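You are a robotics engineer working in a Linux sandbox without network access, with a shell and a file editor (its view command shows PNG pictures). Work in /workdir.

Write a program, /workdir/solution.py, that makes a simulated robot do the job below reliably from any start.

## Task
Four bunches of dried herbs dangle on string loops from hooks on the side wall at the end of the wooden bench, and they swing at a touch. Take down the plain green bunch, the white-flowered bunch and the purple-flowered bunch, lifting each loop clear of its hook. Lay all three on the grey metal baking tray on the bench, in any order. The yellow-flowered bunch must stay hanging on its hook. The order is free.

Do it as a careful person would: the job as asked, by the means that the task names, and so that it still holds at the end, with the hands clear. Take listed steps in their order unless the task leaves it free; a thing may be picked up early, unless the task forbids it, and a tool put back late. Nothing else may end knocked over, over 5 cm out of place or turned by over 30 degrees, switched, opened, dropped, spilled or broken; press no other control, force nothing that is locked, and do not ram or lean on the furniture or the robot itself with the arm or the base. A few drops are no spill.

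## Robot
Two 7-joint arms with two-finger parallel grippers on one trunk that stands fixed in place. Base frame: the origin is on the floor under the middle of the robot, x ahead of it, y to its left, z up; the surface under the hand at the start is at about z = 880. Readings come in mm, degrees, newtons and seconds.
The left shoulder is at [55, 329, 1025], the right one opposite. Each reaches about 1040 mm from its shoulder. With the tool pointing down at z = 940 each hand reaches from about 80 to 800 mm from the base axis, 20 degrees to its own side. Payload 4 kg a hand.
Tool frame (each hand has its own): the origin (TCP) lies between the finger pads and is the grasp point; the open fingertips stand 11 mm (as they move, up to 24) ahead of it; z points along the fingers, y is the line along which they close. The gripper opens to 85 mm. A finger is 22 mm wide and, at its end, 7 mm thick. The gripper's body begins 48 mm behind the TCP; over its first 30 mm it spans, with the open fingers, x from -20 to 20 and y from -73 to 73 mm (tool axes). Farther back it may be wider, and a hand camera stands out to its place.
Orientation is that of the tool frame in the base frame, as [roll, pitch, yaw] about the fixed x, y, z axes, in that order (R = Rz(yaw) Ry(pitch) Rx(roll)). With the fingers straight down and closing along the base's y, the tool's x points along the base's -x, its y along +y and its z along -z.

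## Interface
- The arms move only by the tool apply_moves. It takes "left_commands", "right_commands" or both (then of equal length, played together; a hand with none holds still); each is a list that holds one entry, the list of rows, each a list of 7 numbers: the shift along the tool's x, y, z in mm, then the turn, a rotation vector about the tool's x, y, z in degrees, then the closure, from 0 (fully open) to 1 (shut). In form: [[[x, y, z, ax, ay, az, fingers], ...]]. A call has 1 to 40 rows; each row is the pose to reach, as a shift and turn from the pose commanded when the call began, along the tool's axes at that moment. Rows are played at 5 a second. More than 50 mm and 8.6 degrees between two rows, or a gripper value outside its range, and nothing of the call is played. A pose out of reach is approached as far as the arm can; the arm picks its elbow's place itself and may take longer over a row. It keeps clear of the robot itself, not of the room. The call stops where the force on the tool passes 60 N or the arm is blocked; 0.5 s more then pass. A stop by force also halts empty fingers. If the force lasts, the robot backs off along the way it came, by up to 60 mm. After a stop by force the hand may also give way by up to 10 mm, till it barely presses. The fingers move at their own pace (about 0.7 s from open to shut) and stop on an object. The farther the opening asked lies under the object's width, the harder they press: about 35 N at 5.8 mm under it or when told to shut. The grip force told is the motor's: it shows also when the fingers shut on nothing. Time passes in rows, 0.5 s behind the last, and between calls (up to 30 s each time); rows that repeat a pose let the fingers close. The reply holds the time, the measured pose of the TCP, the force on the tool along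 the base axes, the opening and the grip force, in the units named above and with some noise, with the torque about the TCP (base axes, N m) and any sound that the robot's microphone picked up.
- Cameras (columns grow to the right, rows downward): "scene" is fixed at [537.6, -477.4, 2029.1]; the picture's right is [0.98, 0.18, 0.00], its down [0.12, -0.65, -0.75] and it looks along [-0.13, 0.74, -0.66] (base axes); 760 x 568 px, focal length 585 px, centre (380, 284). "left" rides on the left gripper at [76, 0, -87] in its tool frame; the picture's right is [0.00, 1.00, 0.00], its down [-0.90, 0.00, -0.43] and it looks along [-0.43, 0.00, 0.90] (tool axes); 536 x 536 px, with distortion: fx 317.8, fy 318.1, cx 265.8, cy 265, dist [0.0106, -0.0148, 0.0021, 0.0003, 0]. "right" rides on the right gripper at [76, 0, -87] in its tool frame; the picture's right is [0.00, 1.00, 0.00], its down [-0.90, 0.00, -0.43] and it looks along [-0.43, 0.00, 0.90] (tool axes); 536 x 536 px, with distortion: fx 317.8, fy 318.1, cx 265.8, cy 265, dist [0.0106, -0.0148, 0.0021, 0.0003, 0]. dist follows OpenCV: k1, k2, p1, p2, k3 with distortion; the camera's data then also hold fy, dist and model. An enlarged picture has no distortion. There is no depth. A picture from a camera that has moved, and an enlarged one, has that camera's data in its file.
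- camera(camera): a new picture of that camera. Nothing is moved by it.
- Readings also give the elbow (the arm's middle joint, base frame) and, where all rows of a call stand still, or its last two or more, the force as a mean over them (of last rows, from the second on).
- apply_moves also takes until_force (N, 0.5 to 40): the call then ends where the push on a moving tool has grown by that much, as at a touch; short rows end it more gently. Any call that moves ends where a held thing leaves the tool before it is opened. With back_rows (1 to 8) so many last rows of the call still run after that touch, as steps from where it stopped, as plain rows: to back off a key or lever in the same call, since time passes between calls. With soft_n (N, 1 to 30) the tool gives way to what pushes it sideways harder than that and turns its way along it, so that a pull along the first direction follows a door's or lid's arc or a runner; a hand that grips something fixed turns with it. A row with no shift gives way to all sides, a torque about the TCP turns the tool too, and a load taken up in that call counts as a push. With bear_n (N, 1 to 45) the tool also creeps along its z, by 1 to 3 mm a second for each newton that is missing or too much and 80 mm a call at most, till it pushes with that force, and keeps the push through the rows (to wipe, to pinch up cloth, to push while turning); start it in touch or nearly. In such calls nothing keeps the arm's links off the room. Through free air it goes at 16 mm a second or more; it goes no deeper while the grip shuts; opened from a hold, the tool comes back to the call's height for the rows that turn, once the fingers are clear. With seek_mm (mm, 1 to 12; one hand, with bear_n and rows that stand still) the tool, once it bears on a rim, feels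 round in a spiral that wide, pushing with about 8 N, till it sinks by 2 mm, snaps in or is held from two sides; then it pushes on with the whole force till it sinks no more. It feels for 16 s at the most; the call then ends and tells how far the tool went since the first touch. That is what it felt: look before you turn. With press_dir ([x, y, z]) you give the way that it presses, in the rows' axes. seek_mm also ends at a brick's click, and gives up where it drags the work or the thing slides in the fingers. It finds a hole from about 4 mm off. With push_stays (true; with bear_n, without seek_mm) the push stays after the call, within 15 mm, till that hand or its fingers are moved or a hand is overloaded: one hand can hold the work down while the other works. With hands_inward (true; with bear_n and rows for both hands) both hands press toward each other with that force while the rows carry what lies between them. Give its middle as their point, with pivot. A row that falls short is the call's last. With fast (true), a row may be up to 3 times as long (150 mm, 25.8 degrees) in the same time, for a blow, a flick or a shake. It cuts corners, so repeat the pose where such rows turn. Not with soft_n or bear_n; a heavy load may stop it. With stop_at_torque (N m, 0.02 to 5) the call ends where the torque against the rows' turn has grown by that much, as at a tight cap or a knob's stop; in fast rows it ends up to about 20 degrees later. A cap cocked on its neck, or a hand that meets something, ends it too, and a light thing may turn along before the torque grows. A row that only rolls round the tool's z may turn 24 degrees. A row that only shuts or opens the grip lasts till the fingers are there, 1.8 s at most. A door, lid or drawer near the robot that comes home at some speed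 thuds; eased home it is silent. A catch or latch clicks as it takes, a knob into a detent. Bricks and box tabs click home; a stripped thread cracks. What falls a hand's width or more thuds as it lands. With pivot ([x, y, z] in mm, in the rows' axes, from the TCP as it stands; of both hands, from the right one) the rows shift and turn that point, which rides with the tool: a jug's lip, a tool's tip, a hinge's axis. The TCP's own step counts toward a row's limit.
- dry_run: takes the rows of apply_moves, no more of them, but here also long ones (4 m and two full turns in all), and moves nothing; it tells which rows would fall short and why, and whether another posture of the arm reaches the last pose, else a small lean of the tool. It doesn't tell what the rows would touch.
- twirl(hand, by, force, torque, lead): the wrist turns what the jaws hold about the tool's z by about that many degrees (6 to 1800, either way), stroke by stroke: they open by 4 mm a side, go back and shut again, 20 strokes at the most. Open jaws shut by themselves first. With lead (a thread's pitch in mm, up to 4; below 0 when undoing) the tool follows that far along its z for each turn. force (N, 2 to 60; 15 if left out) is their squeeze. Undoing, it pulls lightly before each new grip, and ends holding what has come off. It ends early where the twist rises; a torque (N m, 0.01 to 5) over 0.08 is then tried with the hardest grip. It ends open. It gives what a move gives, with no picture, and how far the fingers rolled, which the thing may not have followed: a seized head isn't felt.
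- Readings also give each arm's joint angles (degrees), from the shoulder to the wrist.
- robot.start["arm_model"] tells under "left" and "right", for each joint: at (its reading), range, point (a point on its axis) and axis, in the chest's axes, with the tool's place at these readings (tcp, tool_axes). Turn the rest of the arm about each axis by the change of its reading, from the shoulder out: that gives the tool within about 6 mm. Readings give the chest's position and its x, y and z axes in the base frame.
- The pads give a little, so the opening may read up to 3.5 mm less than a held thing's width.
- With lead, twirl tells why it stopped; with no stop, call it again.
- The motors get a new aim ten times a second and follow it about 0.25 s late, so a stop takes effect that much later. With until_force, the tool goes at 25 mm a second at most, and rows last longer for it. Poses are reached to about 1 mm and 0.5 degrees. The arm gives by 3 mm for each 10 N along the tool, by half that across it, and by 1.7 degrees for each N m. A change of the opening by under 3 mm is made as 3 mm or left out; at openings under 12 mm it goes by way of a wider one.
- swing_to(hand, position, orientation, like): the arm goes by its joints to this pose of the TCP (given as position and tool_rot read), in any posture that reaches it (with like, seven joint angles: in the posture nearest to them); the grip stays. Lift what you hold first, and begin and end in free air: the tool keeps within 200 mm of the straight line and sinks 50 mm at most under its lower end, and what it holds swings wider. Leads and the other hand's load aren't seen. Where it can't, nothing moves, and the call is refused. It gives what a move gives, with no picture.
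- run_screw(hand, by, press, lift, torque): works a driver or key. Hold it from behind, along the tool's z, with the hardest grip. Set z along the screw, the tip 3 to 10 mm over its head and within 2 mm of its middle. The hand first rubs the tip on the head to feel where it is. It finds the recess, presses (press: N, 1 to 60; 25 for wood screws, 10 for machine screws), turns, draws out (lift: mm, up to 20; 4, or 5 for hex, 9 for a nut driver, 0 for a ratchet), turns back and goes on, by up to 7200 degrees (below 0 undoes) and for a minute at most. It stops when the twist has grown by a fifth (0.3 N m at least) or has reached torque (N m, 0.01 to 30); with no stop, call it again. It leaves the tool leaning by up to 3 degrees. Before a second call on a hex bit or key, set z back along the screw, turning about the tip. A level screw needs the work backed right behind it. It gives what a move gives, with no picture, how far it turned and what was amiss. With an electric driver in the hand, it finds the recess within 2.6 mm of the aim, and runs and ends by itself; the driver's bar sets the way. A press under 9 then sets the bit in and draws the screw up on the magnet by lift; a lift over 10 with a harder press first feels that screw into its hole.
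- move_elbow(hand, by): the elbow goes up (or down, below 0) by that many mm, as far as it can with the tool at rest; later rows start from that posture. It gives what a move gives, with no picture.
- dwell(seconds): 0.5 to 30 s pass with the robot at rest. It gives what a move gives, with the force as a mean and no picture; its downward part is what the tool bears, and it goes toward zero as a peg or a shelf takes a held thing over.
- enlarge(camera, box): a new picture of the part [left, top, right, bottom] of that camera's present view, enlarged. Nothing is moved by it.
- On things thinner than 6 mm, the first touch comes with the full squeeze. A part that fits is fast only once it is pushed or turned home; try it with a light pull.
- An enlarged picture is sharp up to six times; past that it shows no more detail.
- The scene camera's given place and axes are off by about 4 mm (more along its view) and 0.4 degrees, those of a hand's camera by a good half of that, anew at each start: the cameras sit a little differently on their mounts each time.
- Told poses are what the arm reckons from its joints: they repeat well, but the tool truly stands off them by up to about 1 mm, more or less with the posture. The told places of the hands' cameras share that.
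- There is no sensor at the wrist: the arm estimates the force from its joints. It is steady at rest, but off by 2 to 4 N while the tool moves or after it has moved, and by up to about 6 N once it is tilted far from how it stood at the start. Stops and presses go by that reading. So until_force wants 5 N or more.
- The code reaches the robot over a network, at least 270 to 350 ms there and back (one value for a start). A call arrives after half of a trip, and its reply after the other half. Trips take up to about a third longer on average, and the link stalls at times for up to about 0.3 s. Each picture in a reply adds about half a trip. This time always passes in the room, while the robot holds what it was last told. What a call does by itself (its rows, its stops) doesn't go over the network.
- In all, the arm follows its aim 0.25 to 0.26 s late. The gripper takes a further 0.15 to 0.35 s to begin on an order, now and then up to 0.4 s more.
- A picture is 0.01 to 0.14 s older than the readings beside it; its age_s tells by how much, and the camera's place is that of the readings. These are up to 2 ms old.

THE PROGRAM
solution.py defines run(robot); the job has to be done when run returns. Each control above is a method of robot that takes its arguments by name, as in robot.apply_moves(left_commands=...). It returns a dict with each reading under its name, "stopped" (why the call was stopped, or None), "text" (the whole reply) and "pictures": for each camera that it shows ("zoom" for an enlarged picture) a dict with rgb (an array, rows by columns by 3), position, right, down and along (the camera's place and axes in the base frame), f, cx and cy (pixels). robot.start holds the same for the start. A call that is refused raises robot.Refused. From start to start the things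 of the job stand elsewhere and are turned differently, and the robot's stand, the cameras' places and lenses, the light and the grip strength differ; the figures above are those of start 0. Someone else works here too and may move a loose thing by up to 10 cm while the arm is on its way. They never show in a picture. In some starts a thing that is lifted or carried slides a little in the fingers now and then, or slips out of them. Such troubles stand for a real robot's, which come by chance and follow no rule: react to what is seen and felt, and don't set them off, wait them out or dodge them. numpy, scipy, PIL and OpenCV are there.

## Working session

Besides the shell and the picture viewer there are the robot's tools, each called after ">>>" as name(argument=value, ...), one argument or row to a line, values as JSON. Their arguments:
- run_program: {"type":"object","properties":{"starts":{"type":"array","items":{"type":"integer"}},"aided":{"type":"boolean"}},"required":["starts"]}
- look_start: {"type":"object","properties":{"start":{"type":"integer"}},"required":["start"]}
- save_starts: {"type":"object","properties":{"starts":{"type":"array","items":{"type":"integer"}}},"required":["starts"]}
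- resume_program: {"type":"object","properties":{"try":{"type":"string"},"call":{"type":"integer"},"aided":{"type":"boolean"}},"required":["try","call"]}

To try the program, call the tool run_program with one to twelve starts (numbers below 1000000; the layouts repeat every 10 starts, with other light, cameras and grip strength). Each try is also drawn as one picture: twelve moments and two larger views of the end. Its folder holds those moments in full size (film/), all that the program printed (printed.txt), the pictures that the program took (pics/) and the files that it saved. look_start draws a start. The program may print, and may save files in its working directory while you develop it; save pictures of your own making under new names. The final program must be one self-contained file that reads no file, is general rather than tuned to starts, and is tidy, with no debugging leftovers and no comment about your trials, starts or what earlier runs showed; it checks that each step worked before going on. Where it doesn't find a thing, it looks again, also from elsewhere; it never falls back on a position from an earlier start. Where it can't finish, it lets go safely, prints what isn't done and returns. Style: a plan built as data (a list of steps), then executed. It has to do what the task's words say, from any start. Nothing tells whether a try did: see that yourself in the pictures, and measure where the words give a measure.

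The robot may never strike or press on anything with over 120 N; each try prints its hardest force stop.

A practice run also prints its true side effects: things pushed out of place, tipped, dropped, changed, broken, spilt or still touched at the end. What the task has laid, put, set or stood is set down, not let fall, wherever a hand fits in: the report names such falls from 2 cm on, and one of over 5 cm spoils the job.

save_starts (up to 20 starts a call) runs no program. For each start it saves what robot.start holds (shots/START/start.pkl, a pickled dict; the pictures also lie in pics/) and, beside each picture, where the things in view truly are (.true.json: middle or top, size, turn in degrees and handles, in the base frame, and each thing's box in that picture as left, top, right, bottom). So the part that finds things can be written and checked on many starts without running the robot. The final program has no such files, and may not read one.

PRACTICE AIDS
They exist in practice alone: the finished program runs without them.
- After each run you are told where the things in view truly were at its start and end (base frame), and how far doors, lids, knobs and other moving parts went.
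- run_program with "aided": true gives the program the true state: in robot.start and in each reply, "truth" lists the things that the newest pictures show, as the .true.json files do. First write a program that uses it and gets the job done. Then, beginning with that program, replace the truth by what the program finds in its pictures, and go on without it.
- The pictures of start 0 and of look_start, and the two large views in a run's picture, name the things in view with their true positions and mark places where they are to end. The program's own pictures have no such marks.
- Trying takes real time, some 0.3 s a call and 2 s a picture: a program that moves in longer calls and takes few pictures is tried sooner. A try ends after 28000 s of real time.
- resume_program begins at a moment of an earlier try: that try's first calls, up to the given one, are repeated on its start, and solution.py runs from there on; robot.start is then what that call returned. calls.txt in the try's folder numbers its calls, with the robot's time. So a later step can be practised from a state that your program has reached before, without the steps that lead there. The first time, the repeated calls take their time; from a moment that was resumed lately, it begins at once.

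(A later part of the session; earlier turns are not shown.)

>>> run_program(
  starts=[10,11,12,13,14,15,16,17,18,19],
  aided=true,
)

```text
start 10: the program ran to its end; ended at 221 s after 85 calls; force stops 0; side effects: none; picture: runs/010_start10/film.png
truly, at the start (base frame, mm): dried mint bunch middle [190.0, 780.0, 1295.0], turned 0.0 degrees; baking tray middle [453.0, 290.0, 889.0], turned -83.0 degrees; dried yarrow bunch middle [320.0, 780.0, 1295.0], turned 0.0 degrees; dried oregano bunch middle [450.0, 780.0, 1295.0], turned 0.0 degrees; dried tansy bunch middle [580.0, 780.0, 1295.0], turned 0.0 degrees; pitter plunger middle [400.0, -390.0, 1045.0], slid to -0.0 (shut 0.0, open 36.0); cherry pitter middle [407.0, -390.0, 942.0], turned -90.0 degrees; cherry middle [329.0, -284.0, 894.0], turned -6.0 degrees; cherry middle [342.0, -268.0, 894.0], turned 86.0 degrees; cherry middle [316.0, -269.0, 894.0], turned -103.0 degrees; cherry middle [328.0, -252.0, 894.0], turned 176.0 degrees; cherry saucer middle [330.0, -270.0, 888.0], turned -90.0 degrees; jar steriliser lid middle [618.0, -100.0, 1104.0], turned to -0.0 degrees (shut 0.0, open 92.0); washed jar middle [330.0, -50.0, 939.0], turned -90.0 degrees; jar steriliser switch middle [474.0, -72.0, 914.0], turned to -12.0 degrees (shut -12.0, open 12.0); jar steriliser middle [621.0, -100.0, 985.0], turned -90.0 degrees
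truly, at the end (base frame, mm): dried mint bunch middle [384.0, 288.0, 910.0], turned -3.0 degrees; baking tray middle [453.0, 290.0, 889.0], turned -83.0 degrees; dried yarrow bunch middle [448.0, 295.0, 909.0], turned 3.0 degrees; dried oregano bunch middle [522.0, 306.0, 909.0], turned 14.0 degrees; dried tansy bunch middle [580.0, 780.0, 1295.0], turned 0.0 degrees; pitter plunger middle [400.0, -390.0, 1045.0], slid to -0.0 (shut 0.0, open 36.0); cherry pitter middle [407.0, -390.0, 942.0], turned -90.0 degrees; cherry middle [329.0, -284.0, 894.0], turned -6.0 degrees; cherry middle [342.0, -268.0, 894.0], turned 86.0 degrees; cherry middle [316.0, -269.0, 894.0], turned -103.0 degrees; cherry middle [328.0, -252.0, 894.0], turned 176.0 degrees; cherry saucer middle [330.0, -270.0, 888.0], turned -90.0 degrees; capper ram middle [700.0, 230.0, 1154.0], slid to 0.0 (shut 0.0, open 35.0); jar steriliser lid middle [618.0, -100.0, 1104.0], turned to -0.0 degrees (shut 0.0, open 92.0); washed jar middle [330.0, -50.0, 939.0], turned -90.0 degrees; jar steriliser switch middle [474.0, -72.0, 914.0], turned to -12.0 degrees (shut -12.0, open 12.0)
truly, parts that move: pitter plunger slides from 0 (shut) to 36 (open) mm: -0 at the start, -0 to -0 on the way, -0 at the end; jar steriliser lid turns from 0 (shut) to 92 (open) degrees: -0 at the start, -0 to -0 on the way, -0 at the end; jar steriliser switch turns from -12 (shut) to 12 (open) degrees: -12 at the start, -12 to -12 on the way, -12 at the end; capper ram slides from 0 (shut) to 35 (open) mm: 0 at the start, 0 to 0 on the way, 0 at the end; capper lever turns from 0 (shut) to 85 (open) degrees: -0 at the start, -0 to -0 on the way, -0 at the end; seamer lever turns from 0 (shut) to 85 (open) degrees: -0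 at the start, -0 to -0 on the way, -0 at the end
Done: three bunches lie on the tray and the yellow one still hangs.

start 11: the program ran to its end; ended at 220 s after 85 calls; force stops 0; side effects: none; picture: runs/010_start11/film.png
truly, at the start (base frame, mm): dried mint bunch middle [190.0, 680.0, 1295.0], turned 0.0 degrees; baking tray middle [361.0, 325.0, 889.0], turned 98.0 degrees; dried yarrow bunch middle [320.0, 680.0, 1295.0], turned 0.0 degrees; dried oregano bunch middle [450.0, 680.0, 1295.0], turned 0.0 degrees; dried tansy bunch middle [580.0, 680.0, 1295.0], turned 0.0 degrees; pitter plunger middle [400.0, -490.0, 1045.0], slid to -0.0 (shut 0.0, open 36.0); cherry middle [342.0, -368.0, 894.0], turned 86.0 degrees; cherry middle [328.0, -352.0, 894.0], turned 176.0 degrees; cherry middle [329.0, -384.0, 894.0], turned -6.0 degrees; cherry middle [316.0, -369.0, 894.0], turned -103.0 degrees; cherry saucer middle [330.0, -370.0, 888.0], turned -90.0 degrees; cherry pitter middle [407.0, -490.0, 942.0], turned -90.0 degrees; washed jar middle [330.0, -150.0, 939.0], turned -90.0 degrees; jar steriliser lid middle [618.0, -200.0, 1104.0], turned to -0.0 degrees (shut 0.0, open 92.0); jar steriliser switch middle [474.0, -172.0, 914.0], turned to -12.0 degrees (shut -12.0, open 12.0); seamer ram middle [640.0, 531.0, 1060.0], slid to 0.0 (shut 0.0, open 40.0)
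truly, at the end (base frame, mm): dried mint bunch middle [286.0, 322.0, 909.0], turned 2.0 degrees; baking tray middle [361.0, 325.0, 889.0], turned 98.0 degrees; dried yarrow bunch middle [355.0, 330.0, 909.0], turned 11.0 degrees; dried oregano bunch middle [429.0, 342.0, 909.0], turned 15.0 degrees; dried tansy bunch middle [580.0, 680.0, 1295.0], turned 0.0 degrees; pitter plunger middle [400.0, -490.0, 1045.0], slid to -0.0 (shut 0.0, open 36.0); cherry middle [342.0, -368.0, 894.0], turned 86.0 degrees; cherry middle [328.0, -352.0, 894.0], turned 176.0 degrees; cherry middle [329.0, -384.0, 894.0], turned -6.0 degrees; cherry middle [316.0, -369.0, 894.0], turned -103.0 degrees; cherry saucer middle [330.0, -370.0, 888.0], turned -90.0 degrees; cherry pitter middle [407.0, -490.0, 942.0], turned -90.0 degrees; washed jar middle [330.0, -150.0, 939.0], turned -90.0 degrees; jar steriliser lid middle [618.0, -200.0, 1104.0], turned to -0.0 degrees (shut 0.0, open 92.0); jar steriliser switch middle [474.0, -172.0, 914.0], turned to -12.0 degrees (shut -12.0, open 12.0); jar steriliser middle [621.0, -200.0, 985.0], turned -90.0 degrees
truly, parts that move: pitter plunger slides from 0 (shut) to 36 (open) mm: -0 at the start, -0 to -0 on the way, -0 at the end; jar steriliser lid turns from 0 (shut) to 92 (open) degrees: -0 at the start, -0 to -0 on the way, -0 at the end; jar steriliser switch turns from -12 (shut) to 12 (open) degrees: -12 at the start, -12 to -12 on the way, -12 at the end; seamer ram slides from 0 (shut) to 40 (open) mm: 0 at the start, 0 to 0 on the way, 0 at the end; seamer lever turns from 0 (shut) to 85 (open) degrees: -0 at the start, -0 to -0 on the way, -0 at the end
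Done: three bunches lie on the tray and the yellow one still hangs.

start 12: the program ran to its end; ended at 230 s after 88 calls; force stops 0; side effects: none; picture: runs/010_start12/film.png
truly, at the start (base frame, mm): dried mint bunch middle [140.0, 780.0, 1295.0], turned 0.0 degrees; baking tray middle [320.0, 349.0, 889.0], turned 2.0 degrees; dried yarrow bunch middle [270.0, 780.0, 1295.0], turned 0.0 degrees; dried oregano bunch middle [400.0, 780.0, 1295.0], turned 0.0 degrees; dried tansy bunch middle [530.0, 780.0, 1295.0], turned 0.0 degrees; pitter plunger middle [350.0, -390.0, 1045.0], slid to -0.0 (shut 0.0, open 36.0); cherry pitter middle [357.0, -390.0, 942.0], turned -90.0 degrees; cherry middle [292.0, -268.0, 894.0], turned 86.0 degrees; cherry middle [279.0, -284.0, 894.0], turned -6.0 degrees; cherry middle [266.0, -269.0, 894.0], turned -103.0 degrees; cherry middle [278.0, -252.0, 894.0], turned 176.0 degrees; cherry saucer middle [280.0, -270.0, 888.0], turned -90.0 degrees; jar steriliser lid middle [568.0, -100.0, 1104.0], turned to -0.0 degrees (shut 0.0, open 92.0); jar steriliser switch middle [424.0, -72.0, 914.0], turned to -12.0 degrees (shut -12.0, open 12.0); washed jar middle [280.0, -50.0, 939.0], turned -90.0 degrees; jar steriliser middle [571.0, -100.0, 985.0], turned -90.0 degrees
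truly, at the end (base frame, mm): dried mint bunch middle [321.0, 419.0, 909.0], turned -95.0 degrees; baking tray middle [320.0, 349.0, 889.0], turned 2.0 degrees; dried yarrow bunch middle [330.0, 356.0, 914.0], turned -85.0 degrees; dried oregano bunch middle [327.0, 291.0, 909.0], turned -76.0 degrees; dried tansy bunch middle [530.0, 780.0, 1295.0], turned 0.0 degrees; pitter plunger middle [350.0, -390.0, 1045.0], slid to -0.0 (shut 0.0, open 36.0); cherry pitter middle [357.0, -390.0, 942.0], turned -90.0 degrees; cherry middle [292.0, -268.0, 894.0], turned 86.0 degrees; cherry middle [279.0, -284.0, 894.0], turned -6.0 degrees; cherry middle [266.0, -269.0, 894.0], turned -103.0 degrees; cherry middle [278.0, -252.0, 894.0], turned 176.0 degrees; cherry saucer middle [280.0, -270.0, 888.0], turned -90.0 degrees; seamer lever middle [620.0, 464.0, 1218.0], turned to -0.0 degrees (shut 0.0, open 85.0); jar steriliser lid middle [568.0, -100.0, 1104.0], turned to -0.0 degrees (shut 0.0, open 92.0); seamer ram middle [590.0, 504.0, 1060.0], slid to 0.0 (shut 0.0, open 40.0); jar steriliser switch middle [424.0, -72.0, 914.0], turned to -12.0 degrees (shut -12.0, open 12.0)
truly, parts that move: pitter plunger slides from 0 (shut) to 36 (open) mm: -0 at the start, -0 to -0 on the way, -0 at the end; jar steriliser lid turns from 0 (shut) to 92 (open) degrees: -0 at the start, -0 to -0 on the way, -0 at the end; jar steriliser switch turns from -12 (shut) to 12 (open) degrees: -12 at the start, -12 to -12 on the way, -12 at the end; seamer lever turns from 0 (shut) to 85 (open) degrees: -0 at the start, -0 to -0 on the way, -0 at the end; seamer ram slides from 0 (shut) to 40 (open) mm: 0 at the start, 0 to 0 on the way, 0 at the end; capper ram slides from 0 (shut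) to 35 (open) mm: 0 at the start, 0 to 0 on the way, 0 at the end; capper lever turns from 0 (shut) to 85 (open) degrees: -0 at the start, -0 to -0 on the way, -0 at the end; seamer crank turns from 0 (shut) to 360 (open) degrees: -0 at the start, -0 to -0 on the way, -0 at the end
Done: three bunches lie on the tray and the yellow one still hangs.

start 13: the program ran to its end; ended at 241 s after 90 calls; force stops 0; side effects: none; picture: runs/010_start13/film.png
truly, at the start (base frame, mm): dried mint bunch middle [190.0, 680.0, 1295.0], turned 0.0 degrees; baking tray middle [410.0, 219.0, 889.0], turned 61.0 degrees; dried yarrow bunch middle [320.0, 680.0, 1295.0], turned 0.0 degrees; dried oregano bunch middle [450.0, 680.0, 1295.0], turned 0.0 degrees; dried tansy bunch middle [580.0, 680.0, 1295.0], turned 0.0 degrees; pitter plunger middle [400.0, -490.0, 1045.0], slid to -0.0 (shut 0.0, open 36.0); cherry middle [342.0, -368.0, 894.0], turned 86.0 degrees; cherry middle [328.0, -352.0, 894.0], turned 176.0 degrees; cherry middle [329.0, -384.0, 894.0], turned -6.0 degrees; cherry middle [316.0, -369.0, 894.0], turned -103.0 degrees; cherry saucer middle [330.0, -370.0, 888.0], turned -90.0 degrees; cherry pitter middle [407.0, -490.0, 942.0], turned -90.0 degrees; washed jar middle [330.0, -150.0, 939.0], turned -90.0 degrees; jar steriliser lid middle [618.0, -200.0, 1104.0], turned to -0.0 degrees (shut 0.0, open 92.0); jar steriliser switch middle [474.0, -172.0, 914.0], turned to -12.0 degrees (shut -12.0, open 12.0); jar steriliser middle [621.0, -200.0, 985.0], turned -90.0 degrees
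truly, at the end (base frame, mm): dried mint bunch middle [348.0, 258.0, 910.0], turned -38.0 degrees; baking tray middle [410.0, 219.0, 889.0], turned 61.0 degrees; dried yarrow bunch middle [408.0, 227.0, 909.0], turned -34.0 degrees; dried oregano bunch middle [474.0, 191.0, 909.0], turned -23.0 degrees; dried tansy bunch middle [580.0, 680.0, 1295.0], turned 0.0 degrees; pitter plunger middle [400.0, -490.0, 1045.0], slid to -0.0 (shut 0.0, open 36.0); cherry middle [342.0, -368.0, 894.0], turned 86.0 degrees; cherry middle [328.0, -352.0, 894.0], turned 176.0 degrees; cherry middle [329.0, -384.0, 894.0], turned -6.0 degrees; cherry middle [316.0, -369.0, 894.0], turned -103.0 degrees; cherry saucer middle [330.0, -370.0, 888.0], turned -90.0 degrees; cherry pitter middle [407.0, -490.0, 942.0], turned -90.0 degrees; washed jar middle [330.0, -150.0, 939.0], turned -90.0 degrees; jar steriliser lid middle [618.0, -200.0, 1104.0], turned to -0.0 degrees (shut 0.0, open 92.0); jar steriliser switch middle [474.0, -172.0, 914.0], turned to -12.0 degrees (shut -12.0, open 12.0); capper ram middle [700.0, 130.0, 1154.0], slid to 0.0 (shut 0.0, open 35.0)
truly, parts that move: pitter plunger slides from 0 (shut) to 36 (open) mm: -0 at the start, -0 to -0 on the way, -0 at the end; jar steriliser lid turns from 0 (shut) to 92 (open) degrees: -0 at the start, -0 to -0 on the way, -0 at the end; jar steriliser switch turns from -12 (shut) to 12 (open) degrees: -12 at the start, -12 to -12 on the way, -12 at the end; seamer lever turns from 0 (shut) to 85 (open) degrees: -0 at the start, -0 to -0 on the way, -0 at the end; capper ram slides from 0 (shut) to 35 (open) mm: 0 at the start, 0 to 0 on the way, 0 at the end
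Done: three bunches lie on the tray and the yellow one still hangs.

start 14: the program ran to its end; ended at 218 s after 83 calls; force stops 0; side effects: none; picture: runs/010_start14/film.png
truly, at the start (base frame, mm): dried mint bunch middle [140.0, 680.0, 1295.0], turned 0.0 degrees; baking tray middle [296.0, 510.0, 889.0], turned 88.0 degrees; dried yarrow bunch middle [270.0, 680.0, 1295.0], turned 0.0 degrees; dried oregano bunch middle [400.0, 680.0, 1295.0], turned 0.0 degrees; dried tansy bunch middle [530.0, 680.0, 1295.0], turned 0.0 degrees; pitter plunger middle [350.0, -490.0, 1045.0], slid to -0.0 (shut 0.0, open 36.0); jar steriliser lid middle [568.0, -200.0, 1104.0], turned to -0.0 degrees (shut 0.0, open 92.0); cherry middle [292.0, -368.0, 894.0], turned 86.0 degrees; cherry pitter middle [357.0, -490.0, 942.0], turned -90.0 degrees; cherry middle [278.0, -352.0, 894.0], turned 176.0 degrees; cherry middle [279.0, -384.0, 894.0], turned -6.0 degrees; cherry middle [266.0, -369.0, 894.0], turned -103.0 degrees; cherry saucer middle [280.0, -370.0, 888.0], turned -90.0 degrees; jar steriliser switch middle [424.0, -172.0, 914.0], turned to -12.0 degrees (shut -12.0, open 12.0); washed jar middle [280.0, -150.0, 939.0], turned -90.0 degrees; jar steriliser middle [571.0, -200.0, 985.0], turned -90.0 degrees
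truly, at the end (base frame, mm): dried mint bunch middle [221.0, 522.0, 909.0], turned -10.0 degrees; baking tray middle [296.0, 512.0, 889.0], turned 88.0 degrees; dried yarrow bunch middle [291.0, 518.0, 909.0], turned -6.0 degrees; dried oregano bunch middle [365.0, 517.0, 909.0], turned 4.0 degrees; dried tansy bunch middle [530.0, 680.0, 1295.0], turned 0.0 degrees; pitter plunger middle [350.0, -490.0, 1045.0], slid to -0.0 (shut 0.0, open 36.0); jar steriliser lid middle [568.0, -200.0, 1104.0], turned to -0.0 degrees (shut 0.0, open 92.0); cherry middle [292.0, -368.0, 894.0], turned 86.0 degrees; cherry pitter middle [357.0, -490.0, 942.0], turned -90.0 degrees; cherry middle [278.0, -352.0, 894.0], turned 176.0 degrees; cherry middle [279.0, -384.0, 894.0], turned -6.0 degrees; cherry middle [266.0, -369.0, 894.0], turned -103.0 degrees; cherry saucer middle [280.0, -370.0, 888.0], turned -90.0 degrees; jar steriliser switch middle [424.0, -172.0, 914.0], turned to -12.0 degrees (shut -12.0, open 12.0); washed jar middle [280.0, -150.0, 939.0], turned -90.0 degrees; jar steriliser middle [571.0, -200.0, 985.0], turned -90.0 degrees
truly, parts that move: pitter plunger slides from 0 (shut) to 36 (open) mm: -0 at the start, -0 to -0 on the way, -0 at the end; jar steriliser lid turns from 0 (shut) to 92 (open) degrees: -0 at the start, -0 to -0 on the way, -0 at the end; jar steriliser switch turns from -12 (shut) to 12 (open) degrees: -12 at the start, -12 to -12 on the way, -12 at the end; seamer lever turns from 0 (shut) to 85 (open) degrees: -0 at the start, -0 to -0 on the way, -0 at the end; seamer ram slides from 0 (shut) to 40 (open) mm: 0 at the start, 0 to 0 on the way, 0 at the end
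Done: three bunches lie on the tray and the yellow one still hangs.

start 15: the program ran to its end; ended at 229 s after 87 calls; force stops 0; side effects: none; picture: runs/010_start15/film.png
truly, at the start (base frame, mm): dried mint bunch middle [240.0, 730.0, 1295.0], turned 0.0 degrees; baking tray middle [423.0, 364.0, 889.0], turned 88.0 degrees; dried yarrow bunch middle [370.0, 730.0, 1295.0], turned 0.0 degrees; dried oregano bunch middle [500.0, 730.0, 1295.0], turned 0.0 degrees; dried tansy bunch middle [630.0, 730.0, 1295.0], turned 0.0 degrees; pitter plunger middle [450.0, -440.0, 1045.0], slid to -0.0 (shut 0.0, open 36.0); cherry middle [379.0, -334.0, 894.0], turned -6.0 degrees; cherry middle [366.0, -319.0, 894.0], turned -103.0 degrees; cherry middle [392.0, -318.0, 894.0], turned 86.0 degrees; cherry middle [378.0, -302.0, 894.0], turned 176.0 degrees; cherry saucer middle [380.0, -320.0, 888.0], turned -90.0 degrees; cherry pitter middle [457.0, -440.0, 942.0], turned -90.0 degrees; washed jar middle [380.0, -100.0, 939.0], turned -90.0 degrees; jar steriliser switch middle [524.0, -122.0, 914.0], turned to -12.0 degrees (shut -12.0, open 12.0); jar steriliser lid middle [668.0, -150.0, 1104.0], turned to -0.0 degrees (shut 0.0, open 92.0); washed jar middle [380.0, 0.0, 939.0], turned -90.0 degrees
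truly, at the end (base frame, mm): dried mint bunch middle [351.0, 375.0, 909.0], turned -11.0 degrees; baking tray middle [423.0, 364.0, 889.0], turned 88.0 degrees; dried yarrow bunch middle [420.0, 370.0, 909.0], turned -7.0 degrees; dried oregano bunch middle [493.0, 367.0, 909.0], turned 4.0 degrees; dried tansy bunch middle [630.0, 730.0, 1295.0], turned 0.0 degrees; pitter plunger middle [450.0, -440.0, 1045.0], slid to -0.0 (shut 0.0, open 36.0); cherry middle [379.0, -334.0, 894.0], turned -6.0 degrees; cherry middle [366.0, -319.0, 894.0], turned -103.0 degrees; cherry middle [392.0, -318.0, 894.0], turned 86.0 degrees; cherry middle [378.0, -302.0, 894.0], turned 176.0 degrees; cherry saucer middle [380.0, -320.0, 888.0], turned -90.0 degrees; cherry pitter middle [457.0, -440.0, 942.0], turned -90.0 degrees; washed jar middle [380.0, -100.0, 939.0], turned -90.0 degrees; jar steriliser switch middle [524.0, -122.0, 914.0], turned to -12.0 degrees (shut -12.0, open 12.0); seamer lever middle [720.0, 503.0, 1218.0], turned to -0.0 degrees (shut 0.0, open 85.0); jar steriliser lid middle [668.0, -150.0, 1104.0], turned to -0.0 degrees (shut 0.0, open 92.0)
truly, parts that move: pitter plunger slides from 0 (shut) to 36 (open) mm: -0 at the start, -0 to -0 on the way, -0 at the end; jar steriliser switch turns from -12 (shut) to 12 (open) degrees: -12 at the start, -12 to -12 on the way, -12 at the end; jar steriliser lid turns from 0 (shut) to 92 (open) degrees: -0 at the start, -0 to -0 on the way, -0 at the end; seamer lever turns from 0 (shut) to 85 (open) degrees: -0 at the start, -0 to -0 on the way, -0 at the end; seamer ram slides from 0 (shut) to 40 (open) mm: 0 at the start, 0 to 0 on the way, 0 at the end
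Done: three bunches lie on the tray and the yellow one still hangs.

start 16: the program ran to its end; ended at 223 s after 87 calls; force stops 0; side effects: none; picture: runs/010_start16/film.png
truly, at the start (base frame, mm): dried mint bunch middle [240.0, 780.0, 1295.0], turned 0.0 degrees; baking tray middle [382.0, 330.0, 889.0], turned -90.0 degrees; dried yarrow bunch middle [370.0, 780.0, 1295.0], turned 0.0 degrees; dried oregano bunch middle [500.0, 780.0, 1295.0], turned 0.0 degrees; dried tansy bunch middle [630.0, 780.0, 1295.0], turned 0.0 degrees; pitter plunger middle [450.0, -390.0, 1045.0], slid to -0.0 (shut 0.0, open 36.0); cherry pitter middle [457.0, -390.0, 942.0], turned -90.0 degrees; cherry middle [379.0, -284.0, 894.0], turned -6.0 degrees; cherry middle [366.0, -269.0, 894.0], turned -103.0 degrees; cherry middle [392.0, -268.0, 894.0], turned 86.0 degrees; cherry middle [378.0, -252.0, 894.0], turned 176.0 degrees; cherry saucer middle [380.0, -270.0, 888.0], turned -90.0 degrees; seamer ram middle [622.0, 534.0, 1060.0], slid to 0.0 (shut 0.0, open 40.0); seamer lever middle [652.0, 494.0, 1218.0], turned to -0.0 degrees (shut 0.0, open 85.0); washed jar middle [380.0, -50.0, 939.0], turned -90.0 degrees; washed jar middle [380.0, 50.0, 939.0], turned -90.0 degrees
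truly, at the end (base frame, mm): dried mint bunch middle [325.0, 334.0, 909.0], turned -8.0 degrees; baking tray middle [382.0, 330.0, 889.0], turned -90.0 degrees; dried yarrow bunch middle [388.0, 335.0, 909.0], turned 0.0 degrees; dried oregano bunch middle [454.0, 338.0, 909.0], turned 7.0 degrees; dried tansy bunch middle [630.0, 780.0, 1295.0], turned 0.0 degrees; pitter plunger middle [450.0, -390.0, 1045.0], slid to -0.0 (shut 0.0, open 36.0); cherry pitter middle [457.0, -390.0, 942.0], turned -90.0 degrees; cherry middle [379.0, -284.0, 894.0], turned -6.0 degrees; cherry middle [366.0, -269.0, 894.0], turned -103.0 degrees; cherry middle [392.0, -268.0, 894.0], turned 86.0 degrees; cherry middle [378.0, -252.0, 894.0], turned 176.0 degrees; cherry saucer middle [380.0, -270.0, 888.0], turned -90.0 degrees; seamer lever middle [652.0, 494.0, 1218.0], turned to -0.0 degrees (shut 0.0, open 85.0); seamer ram middle [622.0, 534.0, 1060.0], slid to 0.0 (shut 0.0, open 40.0); washed jar middle [380.0, -50.0, 939.0], turned -90.0 degrees; jar steriliser switch middle [524.0, -72.0, 914.0], turned to -12.0 degrees (shut -12.0, open 12.0)
truly, parts that move: pitter plunger slides from 0 (shut) to 36 (open) mm: -0 at the start, -0 to -0 on the way, -0 at the end; seamer ram slides from 0 (shut) to 40 (open) mm: 0 at the start, 0 to 0 on the way, 0 at the end; seamer lever turns from 0 (shut) to 85 (open) degrees: -0 at the start, -0 to -0 on the way, -0 at the end; jar steriliser switch turns from -12 (shut) to 12 (open) degrees: -12 at the start, -12 to -12 on the way, -12 at the end; jar steriliser lid turns from 0 (shut) to 92 (open) degrees: -0 at the start, -0 to -0 on the way, -0 at the end; medicine cupboard door turns from 0 (shut) to 105 (open) degrees: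 0 at the start, 0 to 0 on the way, 0 at the end
Done: three bunches lie on the tray and the yellow one still hangs.

start 17: the program ran to its end; ended at 211 s after 81 calls; force stops 0; side effects: none; picture: runs/010_start17/film.png
truly, at the start (base frame, mm): dried mint bunch middle [140.0, 680.0, 1295.0], turned 0.0 degrees; baking tray middle [328.0, 467.0, 889.0], turned -84.0 degrees; dried yarrow bunch middle [270.0, 680.0, 1295.0], turned 0.0 degrees; dried oregano bunch middle [400.0, 680.0, 1295.0], turned 0.0 degrees; dried tansy bunch middle [530.0, 680.0, 1295.0], turned 0.0 degrees; pitter plunger middle [350.0, -490.0, 1045.0], slid to -0.0 (shut 0.0, open 36.0); jar steriliser lid middle [568.0, -200.0, 1104.0], turned to -0.0 degrees (shut 0.0, open 92.0); cherry middle [292.0, -368.0, 894.0], turned 86.0 degrees; cherry pitter middle [357.0, -490.0, 942.0], turned -90.0 degrees; cherry middle [278.0, -352.0, 894.0], turned 176.0 degrees; cherry middle [279.0, -384.0, 894.0], turned -6.0 degrees; cherry middle [266.0, -369.0, 894.0], turned -103.0 degrees; cherry saucer middle [280.0, -370.0, 888.0], turned -90.0 degrees; jar steriliser switch middle [424.0, -172.0, 914.0], turned to -12.0 degrees (shut -12.0, open 12.0); washed jar middle [280.0, -150.0, 939.0], turned -90.0 degrees; jar steriliser middle [571.0, -200.0, 985.0], turned -90.0 degrees
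truly, at the end (base frame, mm): dried mint bunch middle [255.0, 467.0, 909.0], turned -1.0 degrees; baking tray middle [328.0, 467.0, 889.0], turned -84.0 degrees; dried yarrow bunch middle [328.0, 471.0, 909.0], turned 1.0 degrees; dried oregano bunch middle [396.0, 482.0, 909.0], turned 14.0 degrees; dried tansy bunch middle [530.0, 680.0, 1295.0], turned 0.0 degrees; pitter plunger middle [350.0, -490.0, 1045.0], slid to -0.0 (shut 0.0, open 36.0); jar steriliser lid middle [568.0, -200.0, 1104.0], turned to -0.0 degrees (shut 0.0, open 92.0); cherry middle [292.0, -368.0, 894.0], turned 86.0 degrees; cherry pitter middle [357.0, -490.0, 942.0], turned -90.0 degrees; cherry middle [278.0, -352.0, 894.0], turned 176.0 degrees; cherry middle [279.0, -384.0, 894.0], turned -6.0 degrees; cherry middle [266.0, -369.0, 894.0], turned -103.0 degrees; cherry saucer middle [280.0, -370.0, 888.0], turned -90.0 degrees; jar steriliser switch middle [424.0, -172.0, 914.0], turned to -12.0 degrees (shut -12.0, open 12.0); washed jar middle [280.0, -150.0, 939.0], turned -90.0 degrees; jar steriliser middle [571.0, -200.0, 985.0], turned -90.0 degrees
truly, parts that move: pitter plunger slides from 0 (shut) to 36 (open) mm: -0 at the start, -0 to -0 on the way, -0 at the end; jar steriliser lid turns from 0 (shut) to 92 (open) degrees: -0 at the start, -0 to -0 on the way, -0 at the end; jar steriliser switch turns from -12 (shut) to 12 (open) degrees: -12 at the start, -12 to -12 on the way, -12 at the end; seamer lever turns from 0 (shut) to 85 (open) degrees: -0 at the start, -0 to -0 on the way, -0 at the end; seamer ram slides from 0 (shut) to 40 (open) mm: 0 at the start, 0 to 0 on the way, 0 at the end
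Done: three bunches lie on the tray and the yellow one still hangs.

start 18: the program ran to its end; ended at 224 s after 85 calls; force stops 0; side effects: none; picture: runs/010_start18/film.png
truly, at the start (base frame, mm): dried mint bunch middle [190.0, 730.0, 1295.0], turned 0.0 degrees; baking tray middle [362.0, 333.0, 889.0], turned 89.0 degrees; dried yarrow bunch middle [320.0, 730.0, 1295.0], turned 0.0 degrees; dried oregano bunch middle [450.0, 730.0, 1295.0], turned 0.0 degrees; dried tansy bunch middle [580.0, 730.0, 1295.0], turned 0.0 degrees; pitter plunger middle [400.0, -440.0, 1045.0], slid to -0.0 (shut 0.0, open 36.0); cherry pitter middle [407.0, -440.0, 942.0], turned -90.0 degrees; cherry middle [342.0, -318.0, 894.0], turned 86.0 degrees; cherry middle [329.0, -334.0, 894.0], turned -6.0 degrees; cherry middle [328.0, -302.0, 894.0], turned 176.0 degrees; cherry middle [316.0, -319.0, 894.0], turned -103.0 degrees; cherry saucer middle [330.0, -320.0, 888.0], turned -90.0 degrees; seamer ram middle [640.0, 443.0, 1060.0], slid to 0.0 (shut 0.0, open 40.0); jar steriliser lid middle [618.0, -150.0, 1104.0], turned to -0.0 degrees (shut 0.0, open 92.0); washed jar middle [330.0, -100.0, 939.0], turned -90.0 degrees; seamer lever middle [670.0, 403.0, 1218.0], turned to -0.0 degrees (shut 0.0, open 85.0)
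truly, at the end (base frame, mm): dried mint bunch middle [289.0, 342.0, 909.0], turned -9.0 degrees; baking tray middle [362.0, 333.0, 889.0], turned 89.0 degrees; dried yarrow bunch middle [360.0, 336.0, 909.0], turned -5.0 degrees; dried oregano bunch middle [435.0, 337.0, 909.0], turned 6.0 degrees; dried tansy bunch middle [580.0, 730.0, 1295.0], turned 0.0 degrees; pitter plunger middle [400.0, -440.0, 1045.0], slid to -0.0 (shut 0.0, open 36.0); cherry pitter middle [407.0, -440.0, 942.0], turned -90.0 degrees; cherry middle [342.0, -318.0, 894.0], turned 86.0 degrees; cherry middle [329.0, -334.0, 894.0], turned -6.0 degrees; cherry middle [328.0, -302.0, 894.0], turned 176.0 degrees; cherry middle [316.0, -319.0, 894.0], turned -103.0 degrees; cherry saucer middle [330.0, -320.0, 888.0], turned -90.0 degrees; jar steriliser lid middle [618.0, -150.0, 1104.0], turned to -0.0 degrees (shut 0.0, open 92.0); washed jar middle [330.0, -100.0, 939.0], turned -90.0 degrees; jar steriliser switch middle [474.0, -122.0, 914.0], turned to -12.0 degrees (shut -12.0, open 12.0); seamer lever middle [670.0, 403.0, 1218.0], turned to -0.0 degrees (shut 0.0, open 85.0)
truly, parts that move: pitter plunger slides from 0 (shut) to 36 (open) mm: -0 at the start, -0 to -0 on the way, -0 at the end; seamer ram slides from 0 (shut) to 40 (open) mm: 0 at the start, 0 to 0 on the way, 0 at the end; jar steriliser lid turns from 0 (shut) to 92 (open) degrees: -0 at the start, -0 to -0 on the way, -0 at the end; seamer lever turns from 0 (shut) to 85 (open) degrees: -0 at the start, -0 to -0 on the way, -0 at the end; jar steriliser switch turns from -12 (shut) to 12 (open) degrees: -12 at the start, -12 to -12 on the way, -12 at the end
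Done: three bunches lie on the tray and the yellow one still hangs.

start 19: the program ran to its end; ended at 223 s after 88 calls; force stops 0; side effects: none; picture: runs/010_start19/film.png
truly, at the start (base frame, mm): dried mint bunch middle [190.0, 780.0, 1295.0], turned 0.0 degrees; baking tray middle [365.0, 303.0, 889.0], turned -92.0 degrees; dried yarrow bunch middle [320.0, 780.0, 1295.0], turned 0.0 degrees; dried oregano bunch middle [450.0, 780.0, 1295.0], turned 0.0 degrees; dried tansy bunch middle [580.0, 780.0, 1295.0], turned 0.0 degrees; pitter plunger middle [400.0, -390.0, 1045.0], slid to -0.0 (shut 0.0, open 36.0); cherry pitter middle [407.0, -390.0, 942.0], turned -90.0 degrees; cherry middle [329.0, -284.0, 894.0], turned -6.0 degrees; cherry middle [342.0, -268.0, 894.0], turned 86.0 degrees; cherry middle [316.0, -269.0, 894.0], turned -103.0 degrees; cherry middle [328.0, -252.0, 894.0], turned 176.0 degrees; cherry saucer middle [330.0, -270.0, 888.0], turned -90.0 degrees; jar steriliser lid middle [618.0, -100.0, 1104.0], turned to -0.0 degrees (shut 0.0, open 92.0); capper ram middle [700.0, 230.0, 1154.0], slid to 0.0 (shut 0.0, open 35.0); washed jar middle [330.0, -50.0, 939.0], turned -90.0 degrees; washed jar middle [330.0, 50.0, 939.0], turned -90.0 degrees
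truly, at the end (base frame, mm): dried mint bunch middle [292.0, 312.0, 909.0], turned -9.0 degrees; baking tray middle [365.0, 301.0, 889.0], turned -92.0 degrees; dried yarrow bunch middle [361.0, 303.0, 909.0], turned 3.0 degrees; dried oregano bunch middle [435.0, 298.0, 909.0], turned 6.0 degrees; dried tansy bunch middle [580.0, 780.0, 1295.0], turned 0.0 degrees; pitter plunger middle [400.0, -390.0, 1045.0], slid to -0.0 (shut 0.0, open 36.0); cherry pitter middle [407.0, -390.0, 942.0], turned -90.0 degrees; cherry middle [329.0, -284.0, 894.0], turned -6.0 degrees; cherry middle [342.0, -268.0, 894.0], turned 86.0 degrees; cherry middle [316.0, -269.0, 894.0], turned -103.0 degrees; cherry middle [328.0, -252.0, 894.0], turned 176.0 degrees; cherry saucer middle [330.0, -270.0, 888.0], turned -90.0 degrees; jar steriliser lid middle [618.0, -100.0, 1104.0], turned to -0.0 degrees (shut 0.0, open 92.0); washed jar middle [330.0, -50.0, 939.0], turned -90.0 degrees; jar steriliser switch middle [474.0, -72.0, 914.0], turned to -12.0 degrees (shut -12.0, open 12.0); seamer lever middle [670.0, 541.0, 1218.0], turned to -0.0 degrees (shut 0.0, open 85.0)
truly, parts that move: pitter plunger slides from 0 (shut) to 36 (open) mm: -0 at the start, -0 to -0 on the way, -0 at the end; jar steriliser lid turns from 0 (shut) to 92 (open) degrees: -0 at the start, -0 to -0 on the way, -0 at the end; capper ram slides from 0 (shut) to 35 (open) mm: 0 at the start, 0 to 0 on the way, 0 at the end; seamer lever turns from 0 (shut) to 85 (open) degrees: -0 at the start, -0 to -0 on the way, -0 at the end; jar steriliser switch turns from -12 (shut) to 12 (open) degrees: -12 at the start, -12 to -12 on the way, -12 at the end; capper lever turns from 0 (shut) to 85 (open)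 degrees: -0 at the start, -0 to -0 on the way, -0 at the end; seamer ram slides from 0 (shut) to 40 (open) mm: 0 at the start, 0 to 0 on the way, 0 at the end
Done: three bunches lie on the tray and the yellow one still hangs.
```

View /workdir/runs/010_start12/film.png

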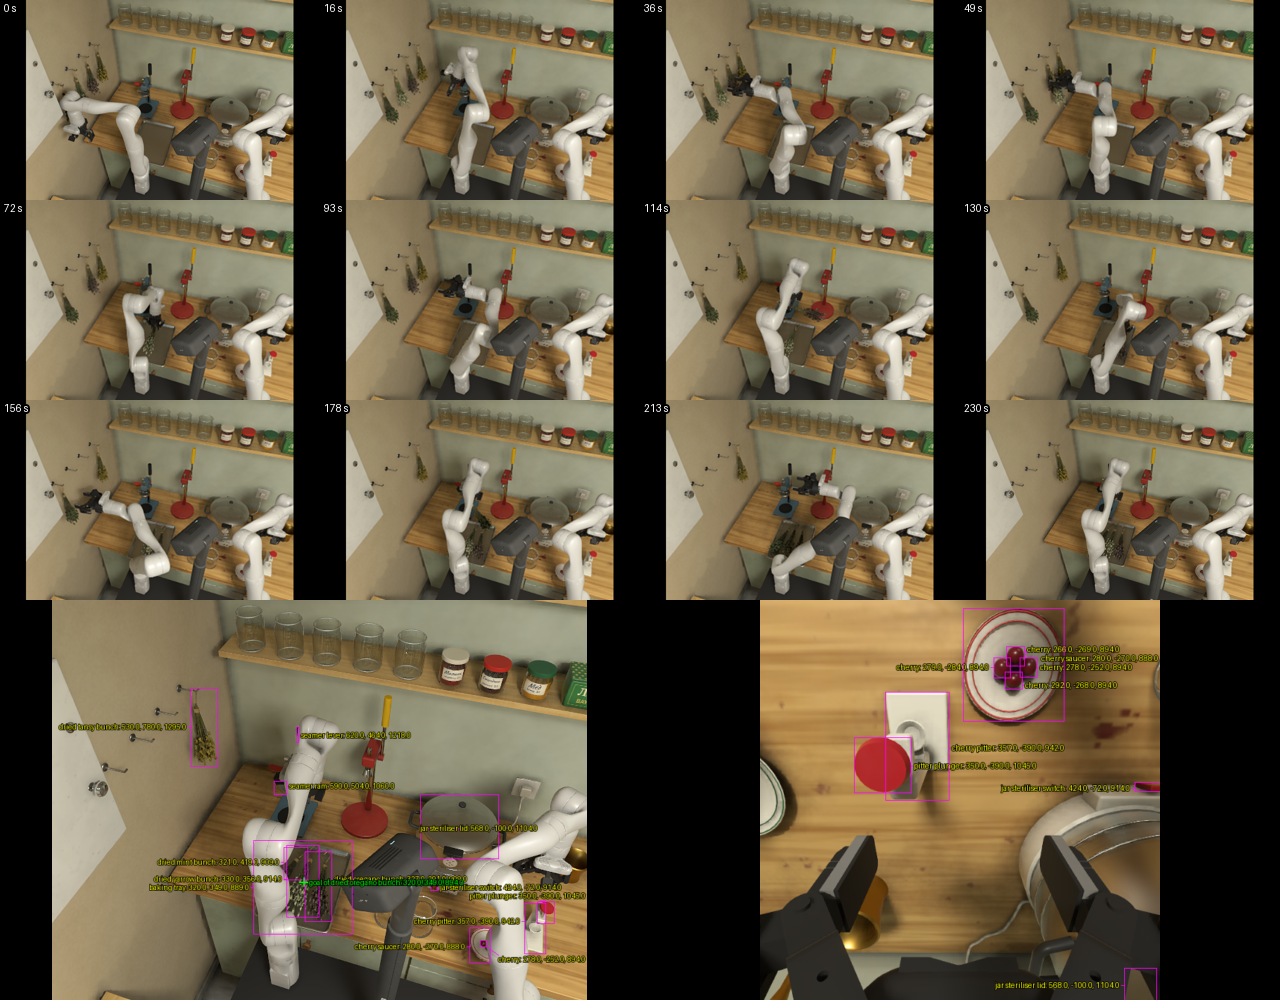

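```bash
cd /workdir && grep -c FAILED runs/010*/log.txt; cut -c1-190 runs/010_start12/log.txt | sed -n 38,125p
```

```text
runs/010_start10/log.txt:0
runs/010_start11/log.txt:0
runs/010_start12/log.txt:0
runs/010_start13/log.txt:0
runs/010_start14/log.txt:0
runs/010_start15/log.txt:0
runs/010_start16/log.txt:0
runs/010_start17/log.txt:0
runs/010_start18/log.txt:0
runs/010_start19/log.txt:0
lay_down ()
   apply 71.6 [392, 353, 963] F [1, 0, 0] w 25.7 22.3 q [-21, 13, -20, 109, 5, 62, -3] [145, 368, 1434] 
   apply 74.7 [400, 354, 913] F [0, 0, 0] w 25.7 22.9 q [-19, 18, -19, 112, 7, 53, -6] [183, 379, 1424] 
   apply 76.3 [401, 354, 913] F [0, 0, 0] w 49.1 0.0 q [-19, 18, -19, 112, 7, 53, -6] [183, 379, 1424] 
   apply 81.9 [339, 360, 1230] F [-1, 0, -2] w 49.1 0.0 q [-16, -2, -19, 75, 9, 107, -90] [39, 330, 1445] 
   apply 83.8 [340, 360, 1230] F [-1, 0, -2] w 85.3 0.0 q [-16, -2, -19, 75, 9, 107, -90] [39, 330, 1445] 
check_laid ()
   apply 84.8 [340, 361, 1230] F [-2, 0, -2] w 85.3 0.0 q [-16, -2, -19, 75, 9, 106, -90] [40, 330, 1444] 
   pic 8 yarrow:[407, 360, 908]/1/95 [320.0, 349.0] 2.0
   => [322. 351.] 2 slot 0 [([415.0, 362.0, 899.0], [1.0, 0.03, 0.01], 0)] cpu 3.5
take_hold ('purple',)
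   swing 92.9 [330, 521, 1352] F [-4, -1, -5] w 85.3 0.0 q [-80, -21, -77, 106, 70, 82, -100] [23, 176, 1415] 
   apply 94.9 [404, 673, 1368] F [-4, 0, -2] w 85.3 0.1 q [-126, -19, -97, 96, 75, 58, -100] [138, 203, 1418] 
   pic 9 yarrow:[407, 360, 908]/1/95 [320.0, 349.0] 2.0
   apply 97.8 [404, 773, 1364] F [-5, -3, -3] w 85.3 0.0 q [-148, -22, -102, 93, 76, 41, -101] [195, 233, 1412] 
   apply 100.6 [404, 773, 1364] F [-6, -3, -2] w 25.1 20.2 q [-148, -22, -101, 94, 77, 41, -102] [195, 231, 1410] 
unhook ('purple',)
   apply 102.5 [403, 772, 1393] F [-5, -1, -4] w 25.1 20.7 q [-148, -20, -102, 89, 74, 43, -95] [184, 238, 1417] 
   apply 108.2 [401, 670, 1352] F [-5, -1, -3] w 25.1 20.2 q [-125, -20, -97, 99, 77, 58, -103] [137, 200, 1418] 
   apply 110.3 [400, 648, 1332] F [-5, -1, -3] w 25.1 20.3 q [-122, -21, -96, 102, 76, 59, -106] [136, 185, 1413] 
carry_to_hub ()
   apply 114.1 [339, 361, 1230] F [0, 0, -2] w 25.1 20.2 q [-102, 4, -110, 74, 14, 107, -93] [41, 351, 1445] 
bring_over_slot ()
   apply 115.1 [340, 362, 1230] F [-1, -1, -1] w 25.1 20.6 q [-102, 4, -111, 75, 15, 107, -94] [40, 354, 1445] 
   pic 10 yarrow:[407, 360, 908]/1/95 oregano:[338, 367, 1223]/92/78 [320.0, 349.0] 2.0
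   apply 117.4 [340, 362, 1230] F [0, -1, -1] w 25.1 20.3 q [-102, 4, -111, 75, 15, 107, -94] [40, 354, 1445] 
   apply 121.3 [388, 294, 1076] F [-1, 0, -1] w 25.1 20.3 q [-124, -12, -113, 93, -11, 85, 2] [104, 240, 1434] 
   pic 11 yarrow:[407, 360, 908]/1/95 oregano:[390, 294, 1070]/11/88 [320.0, 349.0] 2.0
   => [323. 350.] 2 slot -1 [([415.0, 362.0, 899.0], [1.0, 0.03, 0.01], 0)] cpu 0.6
lay_down ()
   apply 127.5 [392, 295, 963] F [-1, 0, 0] w 25.1 20.1 q [-131, -21, -117, 108, -20, 67, 11] [151, 202, 1416] 
   apply 130.5 [400, 297, 914] F [0, -1, 0] w 24.8 20.2 q [-135, -27, -120, 111, -26, 60, 17] [189, 181, 1397] 
   apply 132.1 [400, 296, 913] F [0, -1, 0] w 49.7 0.2 q [-135, -27, -120, 112, -26, 60, 17] [190, 181, 1395] 
   apply 137.6 [340, 360, 1231] F [0, 0, -2] w 49.7 0.2 q [-100, 4, -109, 74, 15, 107, -94] [42, 354, 1444] 
   apply 139.4 [340, 361, 1231] F [0, 0, -1] w 85.3 0.1 q [-100, 4, -109, 74, 14, 107, -94] [42, 354, 1444] 
check_laid ()
   apply 140.5 [340, 360, 1230] F [0, 1, -1] w 85.3 0.1 q [-100, 4, -109, 75, 15, 107, -94] [42, 355, 1445] 
   pic 12 yarrow:[407, 361, 908]/1/95 oregano:[399, 306, 900]/9/98 [320.0, 349.0] 2.0
   swing 146.5 [340, 360, 1230] F [0, -1, -2] w 85.3 0.1 q [-30, -2, -32, 75, 9, 106, -89] [40, 326, 1445] 
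   => [323. 351.] 2 slot -1 [([415.0, 363.0, 899.0], [1.0, 0.02, -0.03], 0), ([403.0, 310.0, 899.0], [0.98, 0.16, -0.07], -1)] cpu 3.6
take_hold ('green',)
   swing 153.4 [330, 521, 1352] F [-4, -3, -1] w 85.3 0.1 q [-81, -21, -78, 106, 70, 82, -100] [26, 174, 1413] 
   apply 155.9 [142, 678, 1368] F [-4, -2, -3] w 85.3 0.1 q [-44, -32, -6, 124, 87, 51, -91] [-106, 175, 1378] 
   pic 13 yarrow:[407, 361, 908]/1/95 oregano:[399, 306, 900]/9/98 [320.0, 349.0] 2.0
   apply 158.7 [144, 777, 1363] F [-3, -1, -3] w 85.3 0.0 q [-43, -21, 9, 121, 106, 39, -106] [-55, 228, 1417] 
   apply 161.4 [144, 777, 1363] F [-1, 0, -3] w 25.7 21.5 q [-43, -21, 9, 121, 106, 39, -106] [-56, 229, 1416] 
unhook ('green',)
   apply 163.2 [143, 777, 1392] F [-5, -1, -3] w 25.7 21.6 q [-44, -21, 7, 115, 97, 38, -96] [-54, 224, 1416] 
   apply 168.9 [182, 684, 1359] F [-7, -2, -4] w 24.0 19.9 q [-44, -26, -11, 123, 89, 55, -99] [-78, 201, 1400] 
   apply 171.9 [214, 653, 1332] F [-4, -2, -4] w 24.0 19.9 q [-44, -23, -22, 126, 88, 65, -105] [-63, 216, 1410] 
carry_to_hub ()
   apply 176.4 [340, 361, 1230] F [0, 0, -1] w 21.6 12.8 q [-39, -2, -40, 75, 8, 106, -88] [38, 322, 1444] 
   apply 178.0 [340, 361, 1230] F [0, 0, -1] w 21.3 19.5 q [-39, -2, -40, 75, 8, 106, -88] [38, 322, 1444] 
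bring_over_slot ()
   apply 179.0 [340, 362, 1230] F [0, 0, -1] w 21.3 19.0 q [-39, -2, -40, 75, 8, 106, -88] [38, 322, 1444] 
   pic 14 mint:[339, 352, 1231]/92/30 yarrow:[407, 361, 908]/1/95 oregano:[399, 306, 900]/9/98 [320.0, 349.0] 2.0
   apply 184.4 [383, 411, 1076] F [-1, 0, -1] w 21.3 19.1 q [-49, 9, -42, 93, 7, 83, 10] [95, 382, 1441] 
   pic 15 mint:[374, 411, 1079]/-6/44 yarrow:[404, 360, 907]/2/95 oregano:[398, 305, 900]/11/98 [320.0, 349.0] 2.0
   => [323. 350.] 2 slot 1 [([415.0, 363.0, 899.0], [1.0, 0.02, -0.03], 0), ([403.0, 310.0, 899.0], [0.98, 0.16, -0.07], -1)] cpu 0.6
lay_down ()
   apply 190.6 [388, 411, 964] F [1, 0, 0] w 20.5 16.9 q [-46, 16, -41, 108, 13, 64, 3] [137, 420, 1429] 
   apply 193.7 [396, 410, 913] F [-1, 0, 0] w 20.0 15.8 q [-41, 22, -38, 111, 17, 55, -1] [173, 439, 1415] 
   apply 195.3 [396, 410, 913] F [-1, 0, 0] w 48.9 0.0 q [-42, 22, -38, 112, 17, 55, -1] [171, 440, 1414] 
   apply 200.9 [343, 365, 1226] F [-2, 0, 0] w 48.9 0.1 q [-41, -2, -40, 76, 7, 104, -80] [35, 317, 1445] 
   apply 201.9 [340, 361, 1229] F [0, -1, 0] w 48.9 0.1 q [-40, -2, -42, 75, 9, 106, -88] [41, 323, 1445] 
   apply 203.8 [340, 361, 1230] F [0, -1, 0] w 84.8 0.0 q [-40, -2, -42, 74, 9, 107, -88] [41, 323, 1445] 
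check_laid ()
   apply 204.8 [340, 361, 1231] F [0, 0, 0] w 84.8 0.0 q [-41, -2, -41, 75, 8, 106, -88] [37, 320, 1445] 
   pic 16 mint:[392, 409, 900]/-8/98 yarrow:[401, 360, 907]/3/95 oregano:[397, 304, 900]/11/98 [320.0, 349.0] 2.0
   => [323. 351.] 2 slot 1 [([408.0, 362.0, 899.0], [1.0, 0.06, -0.04], 0), ([402.0, 309.0, 899.0], [0.97, 0.26, 0.02], -1), ([398.0, 412.0, 899.0], [0.99, -0.12, -0.0], 1)] cpu 4.0
survey_hooks ()
   swing 212.8 [420, 350, 1340] F [-6, -1, -3] w 84.8 0.0 q [-102, -41, -99, 80, 49, 91, -88] [106, 53, 1338] 
   apply 213.8 [420, 350, 1340] F [-5, -2, -3] w 84.8 0.1 q [-102, -41, -99, 80, 49, 91, -88] [106, 52, 1338] 
   pic 17 mint:[392, 409, 900]/-8/98 yarrow:[401, 360, 907]/3/95 oregano:[397, 304, 900]/11/98 [320.0, 349.0] 2.0
   apply 216.4 [320, 350, 1340] F [-4, -1, -5] w 84.8 0.0 q [-80, -36, -89, 94, 53, 96, -93] [6, 82, 1361] 
   pic 18 mint:[392, 409, 900]/-8/98 yarrow:[401, 360, 907]/3/95 oregano:[397, 304, 900]/11/98 [320.0, 349.0] 2.0
   => {'yellow': [533.0, 773.0, 1371.0]}
survey_bench ()
   apply 220.5 [340, 360, 1230] F [0, -1, 0] w 84.8 0.0 q [-72, -4, -67, 74, 5, 106, -83] [39, 293, 1444] 
   pic 19 mint:[392, 409, 900]/-8/98 yarrow:[401, 360, 907]/3/95 oregano:[397, 304, 900]/11/98 [320.0, 349.0] 2.0
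   swing 225.1 [340, 360, 1230] F [0, -2, -2] w 84.8 0.1 q [-28, -2, -30, 75, 9, 106, -89] [37, 325, 1445] 
   => [322. 351.] 2 slot 1 [([408.0, 362.0, 899.0], [1.0, 0.09, 0.0], 0), ([401.0, 311.0, 899.0], [0.96, 0.27, 0.01], -1), ([398.0, 412.0, 899.0], [0.99, -0.12, 0.0], 1)] cpu 4.0
withdraw ()
   apply 229.4 [340, 360, 1230] F [0, -1, -2] w 84.8 0.0 q [-28, -2, -30, 75, 9, 106, -89] [37, 325, 1445] 
let_go ()
```

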